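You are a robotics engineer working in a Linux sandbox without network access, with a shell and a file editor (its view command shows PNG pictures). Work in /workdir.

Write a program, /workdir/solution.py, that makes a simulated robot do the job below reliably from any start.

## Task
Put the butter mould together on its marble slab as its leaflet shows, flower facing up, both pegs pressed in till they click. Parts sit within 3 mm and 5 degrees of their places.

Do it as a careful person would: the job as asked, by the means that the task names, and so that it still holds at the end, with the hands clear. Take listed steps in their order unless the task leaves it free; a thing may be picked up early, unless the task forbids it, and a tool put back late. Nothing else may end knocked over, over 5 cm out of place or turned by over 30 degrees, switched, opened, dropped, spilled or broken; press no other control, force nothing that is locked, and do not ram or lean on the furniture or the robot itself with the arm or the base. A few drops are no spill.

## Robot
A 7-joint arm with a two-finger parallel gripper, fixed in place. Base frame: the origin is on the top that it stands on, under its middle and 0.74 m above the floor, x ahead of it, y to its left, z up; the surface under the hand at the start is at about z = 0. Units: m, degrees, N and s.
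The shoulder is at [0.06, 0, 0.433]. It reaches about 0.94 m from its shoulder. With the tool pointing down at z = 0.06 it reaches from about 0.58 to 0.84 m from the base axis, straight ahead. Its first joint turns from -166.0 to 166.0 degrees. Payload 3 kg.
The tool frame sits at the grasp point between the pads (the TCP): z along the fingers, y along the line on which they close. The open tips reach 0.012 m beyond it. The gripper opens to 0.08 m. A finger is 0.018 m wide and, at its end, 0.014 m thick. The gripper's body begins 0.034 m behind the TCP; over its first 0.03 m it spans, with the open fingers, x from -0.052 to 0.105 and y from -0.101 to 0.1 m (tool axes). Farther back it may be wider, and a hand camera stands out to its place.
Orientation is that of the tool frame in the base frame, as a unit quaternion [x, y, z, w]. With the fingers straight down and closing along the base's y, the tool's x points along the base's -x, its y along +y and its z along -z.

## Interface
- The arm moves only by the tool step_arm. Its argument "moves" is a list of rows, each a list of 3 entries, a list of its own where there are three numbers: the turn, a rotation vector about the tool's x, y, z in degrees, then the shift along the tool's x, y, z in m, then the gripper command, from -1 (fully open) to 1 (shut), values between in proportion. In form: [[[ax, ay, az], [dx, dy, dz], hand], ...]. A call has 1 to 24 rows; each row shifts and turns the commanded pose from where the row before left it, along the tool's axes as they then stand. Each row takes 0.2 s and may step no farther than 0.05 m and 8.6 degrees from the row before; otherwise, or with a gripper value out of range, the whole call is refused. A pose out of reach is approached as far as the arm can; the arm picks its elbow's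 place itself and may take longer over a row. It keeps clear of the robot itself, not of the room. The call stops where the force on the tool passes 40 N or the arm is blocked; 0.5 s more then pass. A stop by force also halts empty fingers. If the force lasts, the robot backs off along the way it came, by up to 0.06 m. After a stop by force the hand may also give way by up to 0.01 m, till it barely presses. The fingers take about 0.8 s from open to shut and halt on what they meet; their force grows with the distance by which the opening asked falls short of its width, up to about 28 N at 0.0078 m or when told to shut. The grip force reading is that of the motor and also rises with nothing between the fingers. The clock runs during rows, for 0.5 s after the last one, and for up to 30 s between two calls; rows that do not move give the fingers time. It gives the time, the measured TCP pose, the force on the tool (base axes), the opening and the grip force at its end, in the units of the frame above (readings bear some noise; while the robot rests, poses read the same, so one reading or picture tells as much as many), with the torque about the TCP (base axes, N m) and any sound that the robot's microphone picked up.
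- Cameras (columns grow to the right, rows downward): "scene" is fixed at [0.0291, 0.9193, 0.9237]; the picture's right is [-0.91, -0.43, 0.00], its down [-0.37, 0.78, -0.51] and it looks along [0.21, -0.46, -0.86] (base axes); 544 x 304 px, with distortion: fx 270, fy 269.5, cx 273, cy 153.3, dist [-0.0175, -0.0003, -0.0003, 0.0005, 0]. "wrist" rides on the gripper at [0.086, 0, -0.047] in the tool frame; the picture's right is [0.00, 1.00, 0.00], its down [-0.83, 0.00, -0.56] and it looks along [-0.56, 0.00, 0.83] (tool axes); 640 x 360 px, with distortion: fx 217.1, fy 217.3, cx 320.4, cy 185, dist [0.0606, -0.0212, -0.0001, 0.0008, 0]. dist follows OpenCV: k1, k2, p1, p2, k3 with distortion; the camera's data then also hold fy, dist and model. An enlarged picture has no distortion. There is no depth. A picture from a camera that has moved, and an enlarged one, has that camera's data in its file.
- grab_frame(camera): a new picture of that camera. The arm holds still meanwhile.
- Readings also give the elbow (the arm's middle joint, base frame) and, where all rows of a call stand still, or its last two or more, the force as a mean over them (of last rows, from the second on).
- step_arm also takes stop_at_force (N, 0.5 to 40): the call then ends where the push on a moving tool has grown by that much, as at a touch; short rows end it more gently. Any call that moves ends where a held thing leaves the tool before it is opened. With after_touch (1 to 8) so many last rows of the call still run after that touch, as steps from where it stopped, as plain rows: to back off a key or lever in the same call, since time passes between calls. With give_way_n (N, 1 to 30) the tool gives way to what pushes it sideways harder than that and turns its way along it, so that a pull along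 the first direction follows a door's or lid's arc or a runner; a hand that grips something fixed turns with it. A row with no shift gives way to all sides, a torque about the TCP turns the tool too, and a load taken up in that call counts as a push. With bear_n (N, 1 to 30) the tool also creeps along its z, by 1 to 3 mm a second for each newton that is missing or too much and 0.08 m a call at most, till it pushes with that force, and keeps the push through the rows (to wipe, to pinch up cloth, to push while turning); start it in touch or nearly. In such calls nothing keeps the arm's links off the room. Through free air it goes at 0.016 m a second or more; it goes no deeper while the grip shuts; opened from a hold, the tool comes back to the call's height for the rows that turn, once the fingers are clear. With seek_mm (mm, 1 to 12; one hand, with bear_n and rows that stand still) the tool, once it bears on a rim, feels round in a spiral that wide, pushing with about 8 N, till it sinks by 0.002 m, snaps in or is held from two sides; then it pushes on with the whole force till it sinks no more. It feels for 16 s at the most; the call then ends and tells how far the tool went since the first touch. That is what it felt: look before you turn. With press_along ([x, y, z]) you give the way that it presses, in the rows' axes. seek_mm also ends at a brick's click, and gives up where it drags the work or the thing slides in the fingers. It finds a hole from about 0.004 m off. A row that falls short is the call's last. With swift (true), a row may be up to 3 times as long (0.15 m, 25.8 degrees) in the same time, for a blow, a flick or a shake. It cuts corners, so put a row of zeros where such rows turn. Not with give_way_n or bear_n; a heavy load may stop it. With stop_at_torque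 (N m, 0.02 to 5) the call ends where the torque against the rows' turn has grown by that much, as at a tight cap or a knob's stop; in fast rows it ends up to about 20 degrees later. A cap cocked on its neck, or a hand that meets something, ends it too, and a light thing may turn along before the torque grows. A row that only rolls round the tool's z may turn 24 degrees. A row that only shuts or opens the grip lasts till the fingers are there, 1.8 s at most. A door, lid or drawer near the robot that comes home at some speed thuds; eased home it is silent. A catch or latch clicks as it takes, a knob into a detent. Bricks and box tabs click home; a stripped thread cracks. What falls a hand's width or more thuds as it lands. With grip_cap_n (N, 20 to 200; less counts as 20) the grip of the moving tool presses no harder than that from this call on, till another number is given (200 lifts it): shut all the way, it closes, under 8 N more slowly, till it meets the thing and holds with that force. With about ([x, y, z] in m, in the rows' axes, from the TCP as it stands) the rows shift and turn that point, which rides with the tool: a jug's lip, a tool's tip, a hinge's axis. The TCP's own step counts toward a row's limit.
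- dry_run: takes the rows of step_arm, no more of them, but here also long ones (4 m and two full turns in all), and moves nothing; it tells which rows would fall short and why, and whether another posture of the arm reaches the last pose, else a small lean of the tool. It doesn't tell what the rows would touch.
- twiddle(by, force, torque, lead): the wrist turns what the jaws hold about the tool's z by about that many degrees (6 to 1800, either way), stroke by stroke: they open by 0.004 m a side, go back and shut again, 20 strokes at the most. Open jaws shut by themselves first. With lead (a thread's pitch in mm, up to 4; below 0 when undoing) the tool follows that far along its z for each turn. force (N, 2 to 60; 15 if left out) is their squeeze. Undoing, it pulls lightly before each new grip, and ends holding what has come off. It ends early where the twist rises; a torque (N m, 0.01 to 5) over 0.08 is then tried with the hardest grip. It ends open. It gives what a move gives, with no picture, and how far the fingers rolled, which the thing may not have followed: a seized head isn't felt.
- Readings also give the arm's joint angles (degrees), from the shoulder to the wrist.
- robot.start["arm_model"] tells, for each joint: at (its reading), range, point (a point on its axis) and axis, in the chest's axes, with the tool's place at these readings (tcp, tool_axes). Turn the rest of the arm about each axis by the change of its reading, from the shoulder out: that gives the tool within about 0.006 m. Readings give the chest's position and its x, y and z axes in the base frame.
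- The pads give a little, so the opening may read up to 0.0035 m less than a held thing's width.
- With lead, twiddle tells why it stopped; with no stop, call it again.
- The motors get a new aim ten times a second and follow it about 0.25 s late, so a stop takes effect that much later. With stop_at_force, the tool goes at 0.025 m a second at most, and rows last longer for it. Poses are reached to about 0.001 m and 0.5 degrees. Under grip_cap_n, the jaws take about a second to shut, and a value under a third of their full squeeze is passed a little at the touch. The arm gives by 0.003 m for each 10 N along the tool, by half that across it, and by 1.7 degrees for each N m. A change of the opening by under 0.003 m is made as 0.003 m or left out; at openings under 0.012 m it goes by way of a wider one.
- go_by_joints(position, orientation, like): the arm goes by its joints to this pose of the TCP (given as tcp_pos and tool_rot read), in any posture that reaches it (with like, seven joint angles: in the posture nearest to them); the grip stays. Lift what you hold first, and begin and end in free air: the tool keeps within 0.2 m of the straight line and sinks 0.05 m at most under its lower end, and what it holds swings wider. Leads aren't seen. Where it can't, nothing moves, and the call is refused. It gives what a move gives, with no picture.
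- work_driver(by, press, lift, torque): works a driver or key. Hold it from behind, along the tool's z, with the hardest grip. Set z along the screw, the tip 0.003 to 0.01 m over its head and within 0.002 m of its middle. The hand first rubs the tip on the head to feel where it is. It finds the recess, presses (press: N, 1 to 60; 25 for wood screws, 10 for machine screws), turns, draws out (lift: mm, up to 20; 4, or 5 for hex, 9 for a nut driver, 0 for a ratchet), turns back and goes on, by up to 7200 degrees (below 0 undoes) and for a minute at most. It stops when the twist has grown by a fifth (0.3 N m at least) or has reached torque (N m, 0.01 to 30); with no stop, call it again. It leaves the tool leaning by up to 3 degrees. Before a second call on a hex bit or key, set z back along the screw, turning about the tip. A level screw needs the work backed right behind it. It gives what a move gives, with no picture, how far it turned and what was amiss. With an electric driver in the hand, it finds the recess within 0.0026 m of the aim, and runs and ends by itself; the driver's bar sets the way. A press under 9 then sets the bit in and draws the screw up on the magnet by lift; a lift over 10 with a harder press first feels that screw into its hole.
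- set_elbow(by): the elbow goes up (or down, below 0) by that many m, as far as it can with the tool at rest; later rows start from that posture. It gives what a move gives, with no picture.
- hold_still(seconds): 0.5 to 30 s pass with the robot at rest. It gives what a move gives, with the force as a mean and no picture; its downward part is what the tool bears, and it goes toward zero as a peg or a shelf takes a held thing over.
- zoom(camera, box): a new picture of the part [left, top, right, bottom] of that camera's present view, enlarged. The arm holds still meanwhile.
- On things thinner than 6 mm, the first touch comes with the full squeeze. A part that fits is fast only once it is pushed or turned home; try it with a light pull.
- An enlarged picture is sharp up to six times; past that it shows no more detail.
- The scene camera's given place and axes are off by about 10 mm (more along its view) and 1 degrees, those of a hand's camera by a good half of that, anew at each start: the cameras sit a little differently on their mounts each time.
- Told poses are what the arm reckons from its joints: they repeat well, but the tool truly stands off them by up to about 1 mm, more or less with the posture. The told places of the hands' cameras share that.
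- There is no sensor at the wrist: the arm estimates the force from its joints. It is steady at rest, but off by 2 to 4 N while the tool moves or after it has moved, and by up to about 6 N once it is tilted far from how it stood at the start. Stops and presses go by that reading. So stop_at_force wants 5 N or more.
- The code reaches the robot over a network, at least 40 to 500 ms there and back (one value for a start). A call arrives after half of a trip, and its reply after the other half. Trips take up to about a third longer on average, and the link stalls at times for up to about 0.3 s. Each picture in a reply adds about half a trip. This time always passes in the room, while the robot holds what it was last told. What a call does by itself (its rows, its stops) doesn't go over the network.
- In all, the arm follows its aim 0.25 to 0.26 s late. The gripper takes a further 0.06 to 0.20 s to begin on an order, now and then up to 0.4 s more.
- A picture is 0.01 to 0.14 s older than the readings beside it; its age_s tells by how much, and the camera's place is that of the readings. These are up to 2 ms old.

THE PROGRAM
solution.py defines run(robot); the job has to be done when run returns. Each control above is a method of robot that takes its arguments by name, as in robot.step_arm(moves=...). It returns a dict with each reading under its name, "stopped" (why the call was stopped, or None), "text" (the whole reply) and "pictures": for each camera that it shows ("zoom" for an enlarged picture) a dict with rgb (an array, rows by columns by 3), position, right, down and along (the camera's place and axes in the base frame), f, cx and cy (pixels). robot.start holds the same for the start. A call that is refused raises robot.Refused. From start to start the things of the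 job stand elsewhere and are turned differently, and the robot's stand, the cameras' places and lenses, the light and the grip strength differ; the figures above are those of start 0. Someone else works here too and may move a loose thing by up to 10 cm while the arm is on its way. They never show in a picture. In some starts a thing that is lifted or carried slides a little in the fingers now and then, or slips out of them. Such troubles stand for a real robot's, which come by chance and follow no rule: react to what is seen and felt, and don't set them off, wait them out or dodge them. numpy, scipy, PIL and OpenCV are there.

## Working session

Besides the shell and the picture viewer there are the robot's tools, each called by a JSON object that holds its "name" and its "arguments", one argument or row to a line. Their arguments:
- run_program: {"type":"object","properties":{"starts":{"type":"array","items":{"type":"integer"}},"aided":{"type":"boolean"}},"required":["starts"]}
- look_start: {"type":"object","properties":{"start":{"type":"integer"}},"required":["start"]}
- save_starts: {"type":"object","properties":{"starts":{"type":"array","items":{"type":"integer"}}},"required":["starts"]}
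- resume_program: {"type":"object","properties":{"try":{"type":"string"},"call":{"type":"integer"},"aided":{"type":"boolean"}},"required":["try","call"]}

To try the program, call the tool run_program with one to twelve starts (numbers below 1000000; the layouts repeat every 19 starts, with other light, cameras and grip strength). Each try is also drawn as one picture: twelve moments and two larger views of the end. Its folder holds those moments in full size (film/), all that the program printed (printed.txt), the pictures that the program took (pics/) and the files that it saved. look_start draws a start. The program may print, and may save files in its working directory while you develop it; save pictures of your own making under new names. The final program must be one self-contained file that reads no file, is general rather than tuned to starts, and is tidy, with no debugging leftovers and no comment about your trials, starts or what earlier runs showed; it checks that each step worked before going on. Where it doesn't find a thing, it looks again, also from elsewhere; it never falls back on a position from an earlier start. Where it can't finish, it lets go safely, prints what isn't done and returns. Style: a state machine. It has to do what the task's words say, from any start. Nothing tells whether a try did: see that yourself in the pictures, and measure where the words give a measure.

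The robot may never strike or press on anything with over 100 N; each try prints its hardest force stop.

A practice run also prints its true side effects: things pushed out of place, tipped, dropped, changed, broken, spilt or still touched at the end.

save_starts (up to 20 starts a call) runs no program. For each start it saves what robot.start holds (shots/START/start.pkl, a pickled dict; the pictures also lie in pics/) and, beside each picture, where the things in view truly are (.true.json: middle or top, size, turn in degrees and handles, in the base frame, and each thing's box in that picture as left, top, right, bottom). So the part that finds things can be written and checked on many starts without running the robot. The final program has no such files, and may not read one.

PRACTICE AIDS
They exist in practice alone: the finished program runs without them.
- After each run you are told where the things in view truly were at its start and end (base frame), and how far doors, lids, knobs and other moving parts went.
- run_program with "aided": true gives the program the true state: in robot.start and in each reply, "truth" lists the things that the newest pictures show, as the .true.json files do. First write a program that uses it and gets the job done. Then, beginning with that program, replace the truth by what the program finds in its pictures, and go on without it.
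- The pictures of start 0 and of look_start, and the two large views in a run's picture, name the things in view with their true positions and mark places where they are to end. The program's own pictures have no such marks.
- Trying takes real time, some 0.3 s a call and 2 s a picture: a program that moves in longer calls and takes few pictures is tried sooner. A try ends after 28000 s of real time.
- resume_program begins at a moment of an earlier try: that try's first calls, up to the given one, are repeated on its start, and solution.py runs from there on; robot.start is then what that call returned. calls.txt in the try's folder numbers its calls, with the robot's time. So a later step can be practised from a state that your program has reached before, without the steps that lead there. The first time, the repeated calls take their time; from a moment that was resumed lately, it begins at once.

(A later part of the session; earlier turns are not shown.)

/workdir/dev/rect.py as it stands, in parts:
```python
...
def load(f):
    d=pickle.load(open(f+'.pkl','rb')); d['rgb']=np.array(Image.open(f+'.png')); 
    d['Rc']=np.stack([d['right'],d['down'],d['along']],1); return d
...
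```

```bash
cd /workdir; ls; ls src dev runs; cat src/a_base.py
```

```text
dev
mont.py
pics
runs
shots
show_true.py
solution.py
src
start0
dev:
bp.py
e1.py
e10.py
e11.py
e12.py
e2.py
e3.py
e4.py
e5.py
e6.py
e7.py
e8.py
e9.py
grid.py
kin0.py
lib0.py
lib1.py
m_rack.py
m_slab.py
meas.py
rect.py
t1.py
t2.py
th_slab.pkl

runs:
002_start4
003_start7
004_start6
005_start1
006_start6
007_start6
008_start6
009_start6
010_start6
011_start6
012_start6
013_start6
014_start6
015_start6
016_start6
017_start6

src:
a_base.py
"""Puts the butter mould together on its marble slab, in the order of its leaflet.

Lengths are in mm, angles in degrees, forces in N. A pose is a 4 x 4 matrix. A part's own frame has
its origin in the middle of its foot, x along its length and z up.
"""
import itertools
import math
from dataclasses import dataclass, field

import cv2
import numpy as np
from scipy.optimize import least_squares
from scipy.spatial import ConvexHull
from scipy.spatial.transform import Rotation

X, Y, Z = np.eye(3)


class Trouble(Exception):
    """A step did not work out; the text says how."""


# ---------------------------------------------------------------------------------------- poses

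def shift(x=0., y=0., z=0.):
    pose = np.eye(4)
    pose[:3, 3] = x, y, z
    return pose


def spin(vector):
    """The turn by a rotation vector in degrees."""
    pose = np.eye(4)
    pose[:3, :3] = cv2.Rodrigues(np.radians(np.asarray(vector, float)))[0]
    return pose


def inverse(pose):
    back = np.eye(4)
    back[:3, :3] = pose[:3, :3].T
    back[:3, 3] = -pose[:3, 3] @ pose[:3, :3]
    return back


def carry(pose, points):
    return np.asarray(points, float) @ pose[:3, :3].T + pose[:3, 3]


def placed(pose, position):
    """The same orientation at another position."""
    pose = pose.copy()
    pose[:3, 3] = position
    return pose


def turn_of(pose):
    return Rotation.from_matrix(pose[:3, :3]).as_rotvec(degrees=True)


def apart(a, b):
    """The distance and the angle between two poses."""
    step = inverse(a) @ b
    return np.linalg.norm(step[:3, 3]), np.linalg.norm(turn_of(step))


def between(a, b, share):
    return placed(a @ spin(share * turn_of(inverse(a) @ b)), a[:3, 3] + share * (b[:3, 3] - a[:3, 3]))


def unit(vectors):
    vectors = np.asarray(vectors, float)
    return vectors / (np.linalg.norm(vectors, axis=-1, keepdims=True) + 1e-12)


def wrapped(angle):
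    return (angle + 180) % 360 - 180


def heading(vector):
    return math.degrees(math.atan2(vector[1], vector[0]))


def towards(angle):
    return np.array([math.cos(math.radians(angle)), math.sin(math.radians(angle)), 0.])


def slant(direction):
    """The angle between a direction and straight up."""
    return math.degrees(math.acos(np.clip(direction[2], -1, 1)))


def swing(start, end):
    """The rotation vector of the shortest turn from one direction to another."""
    axis = np.cross(start, end)
    return unit(axis) * math.degrees(math.atan2(np.linalg.norm(axis), start @ end))


def hand_pose(position, yaw, pitch=0.):
    """Fingers down, camera on the side opposite to the yaw; a positive pitch raises the camera."""
    return shift(*position) @ spin(yaw * Z) @ spin((180 + pitch) * Y)


# ----------------------------------------------------------------------------------- kinematics

SHOULDER = np.array([60., 0., 433.])
UPPER_ARM = np.array([82.5, 0., 316.])
FOREARM = np.array([-82.5, 0., 384.])
WRIST_TO_TCP = np.array([-88., 0., 207.])
JOINT_LOW = np.array([-164., -99., -164., 30., -164., -33., -209.])
JOINT_HIGH = np.array([164., 99., 164., 174., 164., 179., 119.])


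def azimuth(position):
    return heading(np.asarray(position)[:2] - SHOULDER[:2])


def turns(axis, angles):
    """A stack of rotation matrices about the y (1) or z (2) axis."""
    c, s = np.cos(np.radians(angles)), np.sin(np.radians(angles))
    i, j = (axis + 1) % 3, (axis + 2) % 3
    stack = np.zeros(np.shape(angles) + (3, 3))
    stack[..., axis, axis] = 1
    stack[..., i, i], stack[..., i, j], stack[..., j, i], stack[..., j, j] = c, -s, s, c
    return stack


def link_frames(joints):
    """The poses of the forearm, the wrist and the tool at these joint angles."""
    q = joints
    upper = shift(*SHOULDER) @ spin(q[0] * Z) @ spin(q[1] * Y) @ spin(q[2] * Z)
    forearm = upper @ shift(*UPPER_ARM) @ spin(q[3] * Y) @ shift(*FOREARM) @ spin(q[4] * Z)
    wrist = forearm @ spin(q[5] * Y)
    return forearm, wrist, wrist @ shift(*WRIST_TO_TCP) @ spin(q[6] * Z)


def postures(pose):
    """Sets of joint angles that reach a tool pose, and how awkward each is (under 1 is easy)."""
    q7 = np.tile(np.arange(JOINT_LOW[6] + 3, JOINT_HIGH[6] - 2, 2.), 2)
    wrist = pose[:3, :3] @ turns(2, -q7)
    span = pose[:3, 3] - wrist @ WRIST_TO_TCP - SHOULDER
    a, b = np.linalg.norm(UPPER_ARM), np.linalg.norm(FOREARM)
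    bend = ((span ** 2).sum(1) - a * a - b * b) / (2 * a * b)
    q4 = np.degrees(np.arccos(np.clip(bend, -1, 1)) + math.acos(UPPER_ARM @ FOREARM / (a * b)))
    from_forearm = turns(1, -q4) @ UPPER_ARM + FOREARM
    from_wrist = np.einsum('nji,nj->ni', wrist, span)
    sine = -from_wrist[:, 1] / from_forearm[:, 0]
    q5 = np.degrees(np.arcsin(np.clip(sine, -1, 1)))
    q5[len(q5) // 2:] = wrapped(180 - q5[len(q5) // 2:])
    q6 = wrapped(np.degrees(np.arctan2(from_forearm[:, 0] * np.cos(np.radians(q5)), from_forearm[:, 2])
                            - np.arctan2(from_wrist[:, 0], from_wrist[:, 2])))
    upper = wrist @ turns(1, -q6) @ turns(2, -q5) @ turns(1, -q4)
    side = np.sign(upper[:, 0, 2] * span[:, 0] + upper[:, 1, 2] * span[:, 1])
    q1 = np.degrees(np.arctan2(side * upper[:, 1, 2], side * upper[:, 0, 2]))
    q2 = side * np.degrees(np.arccos(np.clip(upper[:, 2, 2], -1, 1)))
    q3 = np.degrees(np.arctan2(side * upper[:, 2, 1], -side * upper[:, 2, 0]))
    joints = np.stack([q1, q2, q3, q4, q5, q6, q7], 1)
    room = np.minimum(joints - JOINT_LOW, JOINT_HIGH - joints) / [20, 20, 20, 10, 20, 15, 20]
    elbow_out = np.abs(((upper @ UPPER_ARM) * unit(np.cross(span, Z))).sum(1))
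    cost = (2 * np.clip(1 - room, 0, None) ** 2).sum(1) + (elbow_out / 130) ** 2 + (q5 / 130) ** 2
    good = (np.abs(bend) < 1) & (np.abs(sine) < 1) & (room.min(1) > .15) & (elbow_out < 220)
    good &= (upper @ UPPER_ARM)[:, 2] > 0
    return joints[good], cost[good]


def posture(pose, near=None):
    """The easiest joint angles for a tool pose (None if out of reach) and their awkwardness."""
    joints, cost = postures(pose)
    if near is not None and len(joints):
        step = np.abs(joints - near)[:, 3:].max(1)
        joints, cost = joints[step < 45], cost[step < 45]
    if not len(joints):
        return None, np.inf
    return joints[cost.argmin()], cost.min()
```

```bash
cd /workdir; cat /tmp/arm0.py; cat dev/lib1.py; cat show_true.py mont.py
```

```text
def pose_of(reading):
    pose = shift(*np.multiply(reading['tcp_pos'], 1e3))
    pose[:3, :3] = Rotation.from_quat(reading['tool_rot']).as_matrix()
    return pose
class Arm:
    def __init__(self, robot):
        self.robot = robot; self.command = -1.; self.take(robot.start); self.aim = self.pose
    def take(self, reading):
        self.reading = reading; self.pose = pose_of(reading); self.joints = np.array(reading['joint angles'])
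    def rows(self, poses, pace=35., turn=7.):
        rows, here = [], self.aim
        for goal in poses:
            far, angle = apart(here, goal); count = max(1, math.ceil(far / pace), math.ceil(angle / turn)); start = here
            for i in range(count):
                there = between(start, goal, (i + 1) / count); step = inverse(here) @ there
                rows.append([turn_of(step).tolist(), (step[:3, 3] / 1e3).tolist(), self.command]); here = there
        return rows
    def follow(self, poses, pace=35., **options):
        rows = self.rows(poses, pace)
        for i in range(0, len(rows), 24):
            self.take(self.robot.step_arm(moves=rows[i:i + 24], **options))
            if self.reading['stopped'] or any('out of reach' in k for k in self.reading):
                self.aim = self.pose; print('stop', self.reading['stopped'], [v for k,v in self.reading.items() if 'out of reach' in k]); return False
        self.aim = between(poses[-1], self.pose, .3); return True
    def jump(self, pose, like):
        self.take(self.robot.go_by_joints(position=(pose[:3,3]/1e3).tolist(), orientation=Rotation.from_matrix(pose[:3,:3]).as_quat().tolist(), like=list(map(float,like)))); self.aim = pose
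    def rest(self): self.take(self.robot.hold_still(seconds=.5))
import pickle
from PIL import Image
np.set_printoptions(precision=1,suppress=True,linewidth=200)
import json, math, pickle
import numpy as np
from PIL import Image
from scipy.spatial.transform import Rotation as Rot
np.set_printoptions(precision=1, suppress=True, linewidth=200)
DOWN = np.diag([-1., 1., -1.])
CAM_P = np.array([85.6, 0, -47.7])
def rz(d): return Rot.from_euler('z', d, degrees=True).as_matrix()
def ry(d): return Rot.from_euler('y', d, degrees=True).as_matrix()
def rx(d): return Rot.from_euler('x', d, degrees=True).as_matrix()
def tool(yaw, pitch=0.): return rz(yaw) @ DOWN @ ry(pitch)
def V(*a): return np.array(a, float)
class Arm:
    def __init__(s, robot):
        s.robot = robot; s.last = robot.start; s.grip = 1 - robot.start['gripper_width']/.04
        s.grip = -1. if s.grip < -.95 else s.grip
        s.sync()
    def sync(s):
        s.p = np.array(s.last['tcp_pos'])*1e3; s.R = Rot.from_quat(s.last['tool_rot']).as_matrix()
    def rows(s, p, R, v=30, w=7.):
        d = np.asarray(p) - s.p; rv = Rot.from_matrix(s.R.T @ R).as_rotvec()
        n = max(1, math.ceil(np.linalg.norm(d) / v), math.ceil(np.degrees(np.linalg.norm(rv)) / w))
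        out = []; Rc = s.R
        for i in range(n):
            out.append([np.degrees(rv / n).tolist(), (Rc.T @ d / n/1e3).tolist(), s.grip])
            Rc = Rc @ Rot.from_rotvec(rv / n).as_matrix()
        return out
    def say(s, tag):
        l = s.last
        extra = {k: v for k, v in l.items() if k not in ('stopped','text','t','tcp_pos','tool_rot','force','torque','gripper_width','grip_force','joint angles','elbow','chest position','chest axes','pictures','truth','mean force') and 'joints allow' not in k and 'stopped in' not in k}
        print(tag, s.p, 'F', l['force'], 'T', l['torque'], 'w %.1f' % (l['gripper_width']*1e3), l['grip_force'], (l['stopped'] or '')[:40], extra or '')
    def move(s, p, R=None, v=30, w=7., say=None, **kw):
        R = s.R if R is None else R
        rows = s.rows(p, R, v, w)
        for i in range(0, len(rows), 24):
            s.last = s.robot.step_arm(moves=rows[i:i+24], **kw)
            if s.last['stopped']: break
        s.sync()
        err = s.p - p; er = np.degrees(Rot.from_matrix(R.T @ s.R).as_rotvec())
        if say or s.last['stopped'] or np.abs(err).max() > 3: s.say('%s err %s %s' % (say, err, er))
        return s.last
    def fine(s, p, R, say=None):
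        for i in range(4):
            s.move(p, R, v=10); s.hold()
            err = s.p - p; er = np.degrees(Rot.from_matrix(R.T @ s.R).as_rotvec())
            if np.abs(err[:2]).max() < .3 and np.abs(er).max() < .25: break
            if i < 3: s.move(p+[0,0,4], R)
        if say: s.say('%s n%d err %s %s' % (say, i, err, er.round(2).tolist()))
    def hold(s, t=.5, say=None):
        s.last = s.robot.hold_still(seconds=t); s.sync()
        if say: s.say(say)
    def hand(s, w, say=None, **kw):
        s.grip = float(np.clip(1 - w/40, -1, 1))
        s.last = s.robot.step_arm(moves=[[[0,0,0],[0,0,0],s.grip]], **kw)
        s.sync()
        if say: s.say(say)
    def shot(s, name, box=None, cam='wrist'):
        if box is None:
            r = s.robot.grab_frame(camera=cam); pic = r['pictures'][cam]
        else:
            r = s.robot.zoom(camera=cam, box=box); pic = r['pictures']['zoom']
        Image.fromarray(pic['rgb']).save(name + '.png')
        d = {k: v for k, v in pic.items() if k != 'rgb'}; d['tcp'] = s.p; d['R'] = s.R; d['q'] = s.last['joint angles']; d['w']=s.last['gripper_width']*1e3
        pickle.dump(d, open(name + '.pkl', 'wb'))
        return r
    def shots(s, name):
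        s.hold(); s.shot(name); s.shot(name+'_0',[160,95,480,275]); s.shot(name+'_1',[160,0,480,180])
def transfer(A, name, pick, Rp, wopen, put, Rq, hover, zup=220, force=8, wrel=None):
    A.move(V(*A.p[:2], zup)); A.move(V(*pick[:2], zup), Rp); A.hand(wopen)
    A.move(pick+[0,0,70], Rp); A.shots(name+'_pre')
    A.move(pick+[0,0,25], Rp); A.fine(pick, Rp, say='at pick'); A.hand(0, say='grip'); A.shots(name+'_grip')
    A.move(pick+[0,0,40], Rp, v=10); A.move(V(*pick[:2], zup), Rp, say='lifted'); A.shots(name+'_up')
    A.move(V(*put[:2], zup), Rq); A.move(put+[0,0,hover+15], Rq); A.fine(put+[0,0,hover], Rq, say='hover'); A.shots(name+'_hover')
    A.move(put-[0,0,3], Rq, v=5, stop_at_force=force, say='down'); A.hold(say='rest'); A.shots(name+'_down')
def release(A, w, up=60):
    A.hand(w, say='open'); A.move(A.p+[0,0,up])
import json,sys,pickle
for s in range(19):
    d=json.load(open(f'shots/{s}/pics/000_scene.true.json'))
    st=pickle.load(open(f'shots/{s}/start.pkl','rb'))
    print('== start',s,st['tcp_pos'],st['tool_rot'], 'scene',st['pictures']['scene']['position'])
    for t in d['things']:
        print('   ',t['name'],t.get('centre'),t.get('size'),t.get('yaw'),t.get('tilt'),t.get('foot_top_z'))
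import sys
from PIL import Image
def mont(files,out,cols=2,rot=0,scale=1):
    ims=[Image.open(f).convert('RGB').rotate(rot) for f in files]
    w=max(i.size[0] for i in ims);h=max(i.size[1] for i in ims)
    rows=(len(ims)+cols-1)//cols
    M=Image.new('RGB',(w*cols,h*rows))
    for i,im in enumerate(ims): M.paste(im,((i%cols)*w,(i//cols)*h))
    if scale!=1: M=M.resize((int(M.size[0]*scale),int(M.size[1]*scale)),Image.LANCZOS)
    M.save(out)
if __name__=='__main__':
    mont(sys.argv[5:],sys.argv[1],int(sys.argv[2]),int(sys.argv[3]),float(sys.argv[4]))
```

```bash
cd /workdir; cat dev/meas.py; cat shots/1/pics/*scene.true.json | head -c 5000
```

```text
"offline: bundle fit of part dimensions, part poses and the camera's mount"
import sys,pickle,numpy as np,cv2
from rect import load,stack
from PIL import Image,ImageDraw
from scipy.spatial.transform import Rotation as Rot
from scipy.optimize import least_squares
np.set_printoptions(precision=3,suppress=True,linewidth=200)
class M:
    def __init__(s): s.A=[];s.B=[];s.sol=[]
    def seg(s,a,b): s.A.append(a);s.B.append(b)
    def loop(s,pts):
        for i in range(len(pts)): s.seg(pts[i-1],pts[i])
    def rect(s,x0,x1,y0,y1,z): s.loop([(x0,y0,z),(x1,y0,z),(x1,y1,z),(x0,y1,z)])
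    def circle(s,x,y,z,r,n=24): s.loop([(x+r*np.cos(a),y+r*np.sin(a),z) for a in np.arange(n)*2*np.pi/n])
    def box(s,x0,x1,y0,y1,z0,z1,c=0,top=True,vert=True,foot=False):
        x0,x1=sorted((x0,x1));y0,y1=sorted((y0,y1))
        P=[(1,0,0,x1),(-1,0,0,-x0),(0,1,0,y1),(0,-1,0,-y0),(0,0,1,z1),(0,0,-1,-z0)]
        P+=[(.707*a,.707*b,.707,.707*(d+z1-c)) for a,b,_,d in P[:4]]
        s.sol.append(P)
        if top:
            s.rect(x0+c,x1-c,y0+c,y1-c,z1)
            if c: s.rect(x0,x1,y0,y1,z1-c)
        if vert:
            for x in(x0,x1):
                for y in(y0,y1): s.seg((x,y,z0),(x,y,z1-c))
        if foot: s.rect(x0,x1,y0,y1,z0)
    def place(s,x,y,z,yaw,tx=0,ty=0):
        R=Rot.from_euler('xyz',[tx,ty,yaw],degrees=True).as_matrix();t=np.array([x,y,z])
        A=np.array(s.A).reshape(-1,3)@R.T+t;B=np.array(s.B).reshape(-1,3)@R.T+t
        S=np.array(s.sol,float);N=S[...,:3]@R.T;D=S[...,3]+N@t
        return A,B,np.concatenate([N,D[...,None]],-1)
def visible(P,c,S,eps=.08):
    d=c-P;N=S[...,:3];D=S[...,3]-eps
    num=D[None]-np.einsum('skj,pj->psk',N,P);den=np.einsum('skj,pj->psk',N,d)
    den=np.where(abs(den)<1e-9,1e-9,den);t=num/den
    lo=np.where(den<0,t,-np.inf).max(2);hi=np.where(den>0,t,np.inf).min(2)
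    return ~((np.maximum(lo,0)<np.minimum(hi,1)).any(1))
def cam(v,th,k=None):
    R=v['Rc'];p=v['position']*1e3
    p=p+R@np.array([th['dx'],th['dy'],th['dz']]);R=R@Rot.from_rotvec([th['ax'],th['ay'],th['az']],degrees=True).as_matrix()
    g=v['grp']
    if g+'x' in th: p=p+np.array([th[g+'x'],th[g+'y'],th[g+'z']])
    if g+'a' in th: R=R@Rot.from_rotvec([th[g+'a'],th[g+'b'],th[g+'c']],degrees=True).as_matrix()
    return R,p
def proj(v,R,p,P):
    q=(P-p)@R;return np.stack([v['cx']+v['f']*q[:,0]/q[:,2],v['cy']+v['f']*q[:,1]/q[:,2]],1),q[:,2]
def prep(v): 
    v['L']=cv2.GaussianBlur(v['rgb'].astype('f4'),(0,0),.6);return v
def match(v,uv,n,L,thr=.012):
    s=np.arange(-L-1,L+1.01,.5);t=np.stack([-n[:,1],n[:,0]],1)
    pr=0
    for o in(-3,-1.5,0,1.5,3):
        X=uv[:,None]+s[None,:,None]*n[:,None]+o*t[:,None]
        pr=pr+cv2.remap(v['L'],X[...,0].astype('f4'),X[...,1].astype('f4'),cv2.INTER_CUBIC,borderMode=cv2.BORDER_REPLICATE)/5
    g=np.linalg.norm(pr[:,2:]-pr[:,:-2],axis=2)/1.73/(pr.mean((1,2))[:,None]+30);s=s[1:-1]
    pk=(g[:,1:-1]>g[:,:-2])&(g[:,1:-1]>=g[:,2:])&(g[:,1:-1]>thr)
    sc=np.where(pk,np.sqrt(g[:,1:-1])*np.exp(-.5*(s[1:-1]/(.6*L))**2),0);i=sc.argmax(1)+1;r=np.arange(len(i))
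    a,b,c=g[r,i-1],g[r,i],g[r,i+1];off=s[i]+.5*.5*(a-c)/np.minimum(a-2*b+c,-1e-9)
    return off,np.where(sc.max(1)>0,b,0)
def scene(build,th):
    parts=build(th);return [np.concatenate([p[i] for p in parts]) for i in range(3)]
def samples(v,th,A,B,S,step=7):
    R,p=cam(v,th);ua,za=proj(v,R,p,A);ub,zb=proj(v,R,p,B)
    n=np.clip((np.linalg.norm(ua-ub,axis=1)/step).round().astype(int),1,200);n[(za<10)|(zb<10)]=0
    idx=np.repeat(np.arange(len(A)),n);t=np.concatenate([(np.arange(k)+.5)/k for k in n if k])
    P=A[idx]+(B-A)[idx]*t[:,None];uv,z=proj(v,R,p,P);h,w=v['rgb'].shape[:2]
    ok=(uv[:,0]>4)&(uv[:,0]<w-5)&(uv[:,1]>4)&(uv[:,1]<h-5);idx,t,P,uv,z=idx[ok],t[ok],P[ok],uv[ok],z[ok]
    ok=visible(P,p,S);idx,t,uv,z=idx[ok],t[ok],uv[ok],z[ok]
    d=(ub-ua)[idx];d/=np.linalg.norm(d,axis=1)[:,None]+1e-9
    return idx,t,uv,np.stack([-d[:,1],d[:,0]],1),z
def fit(views,build,th,free,ranges,sig={}):
    th0=dict(th)
    for L in ranges:
        A,B,S=scene(build,th);obs=[]
        for v in views:
            idx,t,uv,n,z=samples(v,th,A,B,S)
            if len(idx)==0: continue
            Lp=max(2,L*v['f']/np.median(z));off,g=match(v,uv,n,np.ceil(Lp));ok=g>0
            obs.append((v,idx[ok],t[ok],(uv+off[:,None]*n)[ok],n[ok],np.minimum(1,g[ok]/.06)**.5,Lp))
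        def res(x):
            t2=dict(th);t2.update(zip(free,x));A,B,_=scene(build,t2);out=[]
            for v,idx,t,m,n,w,Lp in obs:
                uv,_=proj(v,*cam(v,t2),A[idx]+(B-A)[idx]*t[:,None]);out.append(w*((uv-m)*n).sum(1)/max(.4,Lp/6))
            return np.concatenate(out+[[.3*(t2[k]-th0[k])/sig.get(k,3) for k in free]])
        x=np.array([th[k] for k in free],float);nf=len(free)
        r=res(x);J=np.stack([(res(x+1e-3*e)-r)/1e-3 for e in np.eye(nf)],1);dx=np.zeros(nf)
        for it in range(10):
            e=r+J@dx;w=1/(1+e*e)**2 if it>3 else 1/(1+e*e);w[-nf:]=1
            H=J.T@(J*w[:,None]);dx=-np.linalg.solve(H,J.T@(w*r))
        th.update(zip(free,x+dx))
    cov=np.linalg.inv(H)
    print('med res',np.median(abs(e)),len(e));print('  '.join('%s=%.2f(%.2f)'%(k,th[k],np.sqrt(cov[i,i])) for i,k in enumerate(free) if '_' not in k))
    print('  '.join('%s=%.2f'%(k,th[k]) for i,k in enumerate(free) if '_' in k))
def groups(V,th,st=.6,sa=.1):
    G=[];sig={}
    for g in sorted({v['grp'] for v in V}):
        for k in 'xyzabc': th.setdefault(g+k,0);G.append(g+k);sig[g+k]=(st if k in 'xyz' else sa)/10
    return G,sig
def draw(v,build,th,s=2,rot=0):
    A,B,S=scene(build,th);idx,t,uv,n,z=samples(v,th,A,B,S,4)
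    im=Image.fromarray((255*(v['rgb']/255.)**.6).astype('u1'));im=im.resize((im.size[0]*s,im.size[1]*s),Image.BICUBIC);D=ImageDraw.Draw(im)
    for x,y in (uv+.5)*s-.5: D.point((round(x),round(y)),fill='red');D.point((round(x)+1,round(y)),fill='red')
    return im.rotate(rot)
def views(d,names):
    out=[]
    for n in names:
        v=prep(load(d+'/'+n));v['grp']='_'.join(n.split('_')[:2])+('_' if n.count('_')>1 else 'w_');out.append(v)
    return out
def tomo(V,th,pose,axis,spans,hr,zr,ppm=30):
    "edge rays in a cross-section; spans: list of (lo,hi) along the edge direction; axis 0: edges along x"
    R0=Rot.from_euler('z',pose[3],degrees=True).as_matrix();t0=np.array(pose[:3])
    H,Z=np.meshgrid(np.arange(*hr,1/ppm),np.arange(zr[1],zr[0],-1/ppm));out=np.zeros(H.shape+(3,))
    cols=[(1,0,0),(0,1,0),(.2,.4,1),(1,1,0),(1,0,1),(0,1,1),(1,.5,0),(.6,.6,.6),(.5,1,.5),(1,.5,.5),(.5,.5,1)]
    for v,c in zip(V,cols):
        acc=0;n=0
        for lo,hi in spans:
            for a in np.linspace(lo,hi,12):
                P=np.stack([H*0+a,H,Z] if axis==0 else [H,H*0+a,Z],-1).reshape(-1,3)@R0.T+t0
                uv,z=proj(v,*cam(v,th),P);h,w=v['rgb'].shape[:2]
                if uv.min()<1 or uv[:,0].max()>w-2 or uv[:,1].max()>h-2: continue
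                uv=uv.reshape(H.shape+(2,)).astype('f4');acc=acc+cv2.remap(v['L'],uv[...,0],uv[...,1],cv2.INTER_CUBIC);n+=1
        if n<3: continue
        I=cv2.GaussianBlur(acc/n,(0,0),2.);gx=cv2.Sobel(I,-1,1,0).sum(2);gy=cv2.Sobel(I,-1,0,1).sum(2);g=np.hypot(gx,gy)/(I.sum(2)+90)
        m=(g[:,1:-1]>g[:,:-2])&(g[:,1:-1]>=g[:,2:])
        out[:,1:-1]+=(m*np.clip(g[:,1:-1]/.03,0,1)*(g[:,1:-1]>.006))[...,None]**.5*np.array(c)
    im=Image.fromarray((np.clip(out,0,1)*255).astype('u1'));D=ImageDraw.Draw(im)
    for x in range(int(np.ceil(hr[0])),int(hr[1])+1):
        D.text(((x-hr[0])*ppm-6,0),str(x),fill='white')
        for z in range(int(np.ceil(zr[0])),int(zr[1])+1):
            X,Y=(x-hr[0])*ppm,(zr[1]-z)*ppm;D.rectangle([X-1,Y-1,X,Y],fill='white');D.text((0,Y-5),str(z),fill='white')
    return im
{"time_s": 0.0, "things": [{"name": "grooved marble slab", "centre": [0.253, 0.133, 0.012], "size": [0.22, 0.13, 0.024], "yaw": -87.0, "tilt": 0, "foot_top_z": [0.0, 0.024], "box": [205, 157, 284, 214]}, {"name": "long mould board", "centre": [0.242, 0.396, 0.047], "size": [0.2, 0.012, 0.078], "yaw": -92.0, "tilt": 0, "foot_top_z": [0.008, 0.086], "box": [173, 187, 232, 291]}, {"name": "short mould board", "centre": [0.184, 0.453, 0.043], "size": [0.063, 0.01, 0.07], "yaw": -92.0, "tilt": 0, "foot_top_z": [0.008, 0.078], "box": [215, 232, 238, 292]}, {"name": "walnut yoke", "centre": [0.219, -0.163, 0.022], "size": [0.018, 0.108, 0.028], "yaw": -90.0, "tilt": 0, "foot_top_z": [0.008, 0.036], "box": [271, 130, 305, 141]}, {"name": "long mould board", "centre": [0.302, 0.395, 0.047], "size": [0.2, 0.012, 0.078], "yaw": 88.0, "tilt": 0, "foot_top_z": [0.008, 0.086], "box": [137, 183, 204, 283]}, {"name": "short mould board", "centre": [0.181, 0.343, 0.043], "size": [0.063, 0.01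, 0.07], "yaw": -92.0, "tilt": 0, "foot_top_z": [0.008, 0.078], "box": [242, 199, 259, 250]}, {"name": "walnut yoke", "centre": [0.219, -0.213, 0.022], "size": [0.018, 0.108, 0.028], "yaw": -90.0, "tilt": 0, "foot_top_z": [0.008, 0.036], "box": [275, 125, 307, 133]}, {"name": "carved flower print", "centre": [0.199, -0.066, 0.015], "size": [0.108, 0.054, 0.014], "yaw": -90.0, "tilt": 0, "foot_top_z": [0.008, 0.022], "box": [275, 142, 299, 162]}, {"name": "butter plunger", "centre": [0.294, -0.066, 0.054], "size": [0.108, 0.054, 0.092], "yaw": -90.0, "tilt": 0, "foot_top_z": [0.008, 0.1], "box": [241, 118, 271, 159]}, {"name": "boxwood peg", "centre": [0.309, -0.163, 0.06], "size": [0.021, 0.021, 0.105], "yaw": -180.0, "tilt": 0, "foot_top_z": [0.008, 0.113], "box": [257, 104, 264, 131]}, {"name": "boxwood peg", "centre": [0.309, -0.213, 0.06], "size": [0.021, 0.021, 0.105], "yaw": -180.0, "tilt": 0, "foot_top_z": [0.008, 0.113], "box": [262, 99, 269, 126]}, {"name": "mould board rack", "centre": [0.242, 0.396, 0.009], "size": [0.23, 0.19, 0.018], "yaw": -92.0, "tilt": 0, "foot_top_z": [0.0, 0.018], "box": [122, 218, 278, 309]}, {"name": "butter mould leaflet", "centre": [0.486, 0.121, 0.133], "size": [0.42, 0.193, 0.265], "yaw": -89.0, "tilt": 0, "foot_top_z": [0.0, 0.265], "box": [63, 51, 226, 223]}]}
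```

```bash
cd /workdir; python3 mont.py /tmp/m1.png 3 0 1.0 $(for i in 0 1 2 3 4 5 6 7 8 9 10 11; do ls shots/$i/pics/000_scene.png; done); python3 mont.py /tmp/m2.png 3 0 1.0 $(for i in 12 13 14 15 16 17 18; do ls shots/$i/pics/000_scene.png; done); python3 - <<'E'
import json,pickle
for s in range(19):
    d=json.load(open(f'shots/{s}/pics/000_scene.true.json'))
    st=pickle.load(open(f'shots/{s}/start.pkl','rb'))
    print('==',s,[round(x*1e3) for x in st['tcp_pos']],[round(x*1e3) for x in st['pictures']['scene']['position']],' | '.join('%s %d,%d,%d'%(t['name'].split()[-1] if 'board' not in t['name'] or 'rack' in t['name'] else t['name'].split()[0],t['centre'][0]*1e3,t['centre'][1]*1e3,t['yaw']) for t in d['things']))
E
```

```text
Traceback (most recent call last):
  File "<stdin>", line 5, in <module>
  File "<stdin>", line 5, in <genexpr>
KeyError: 'yaw'
```

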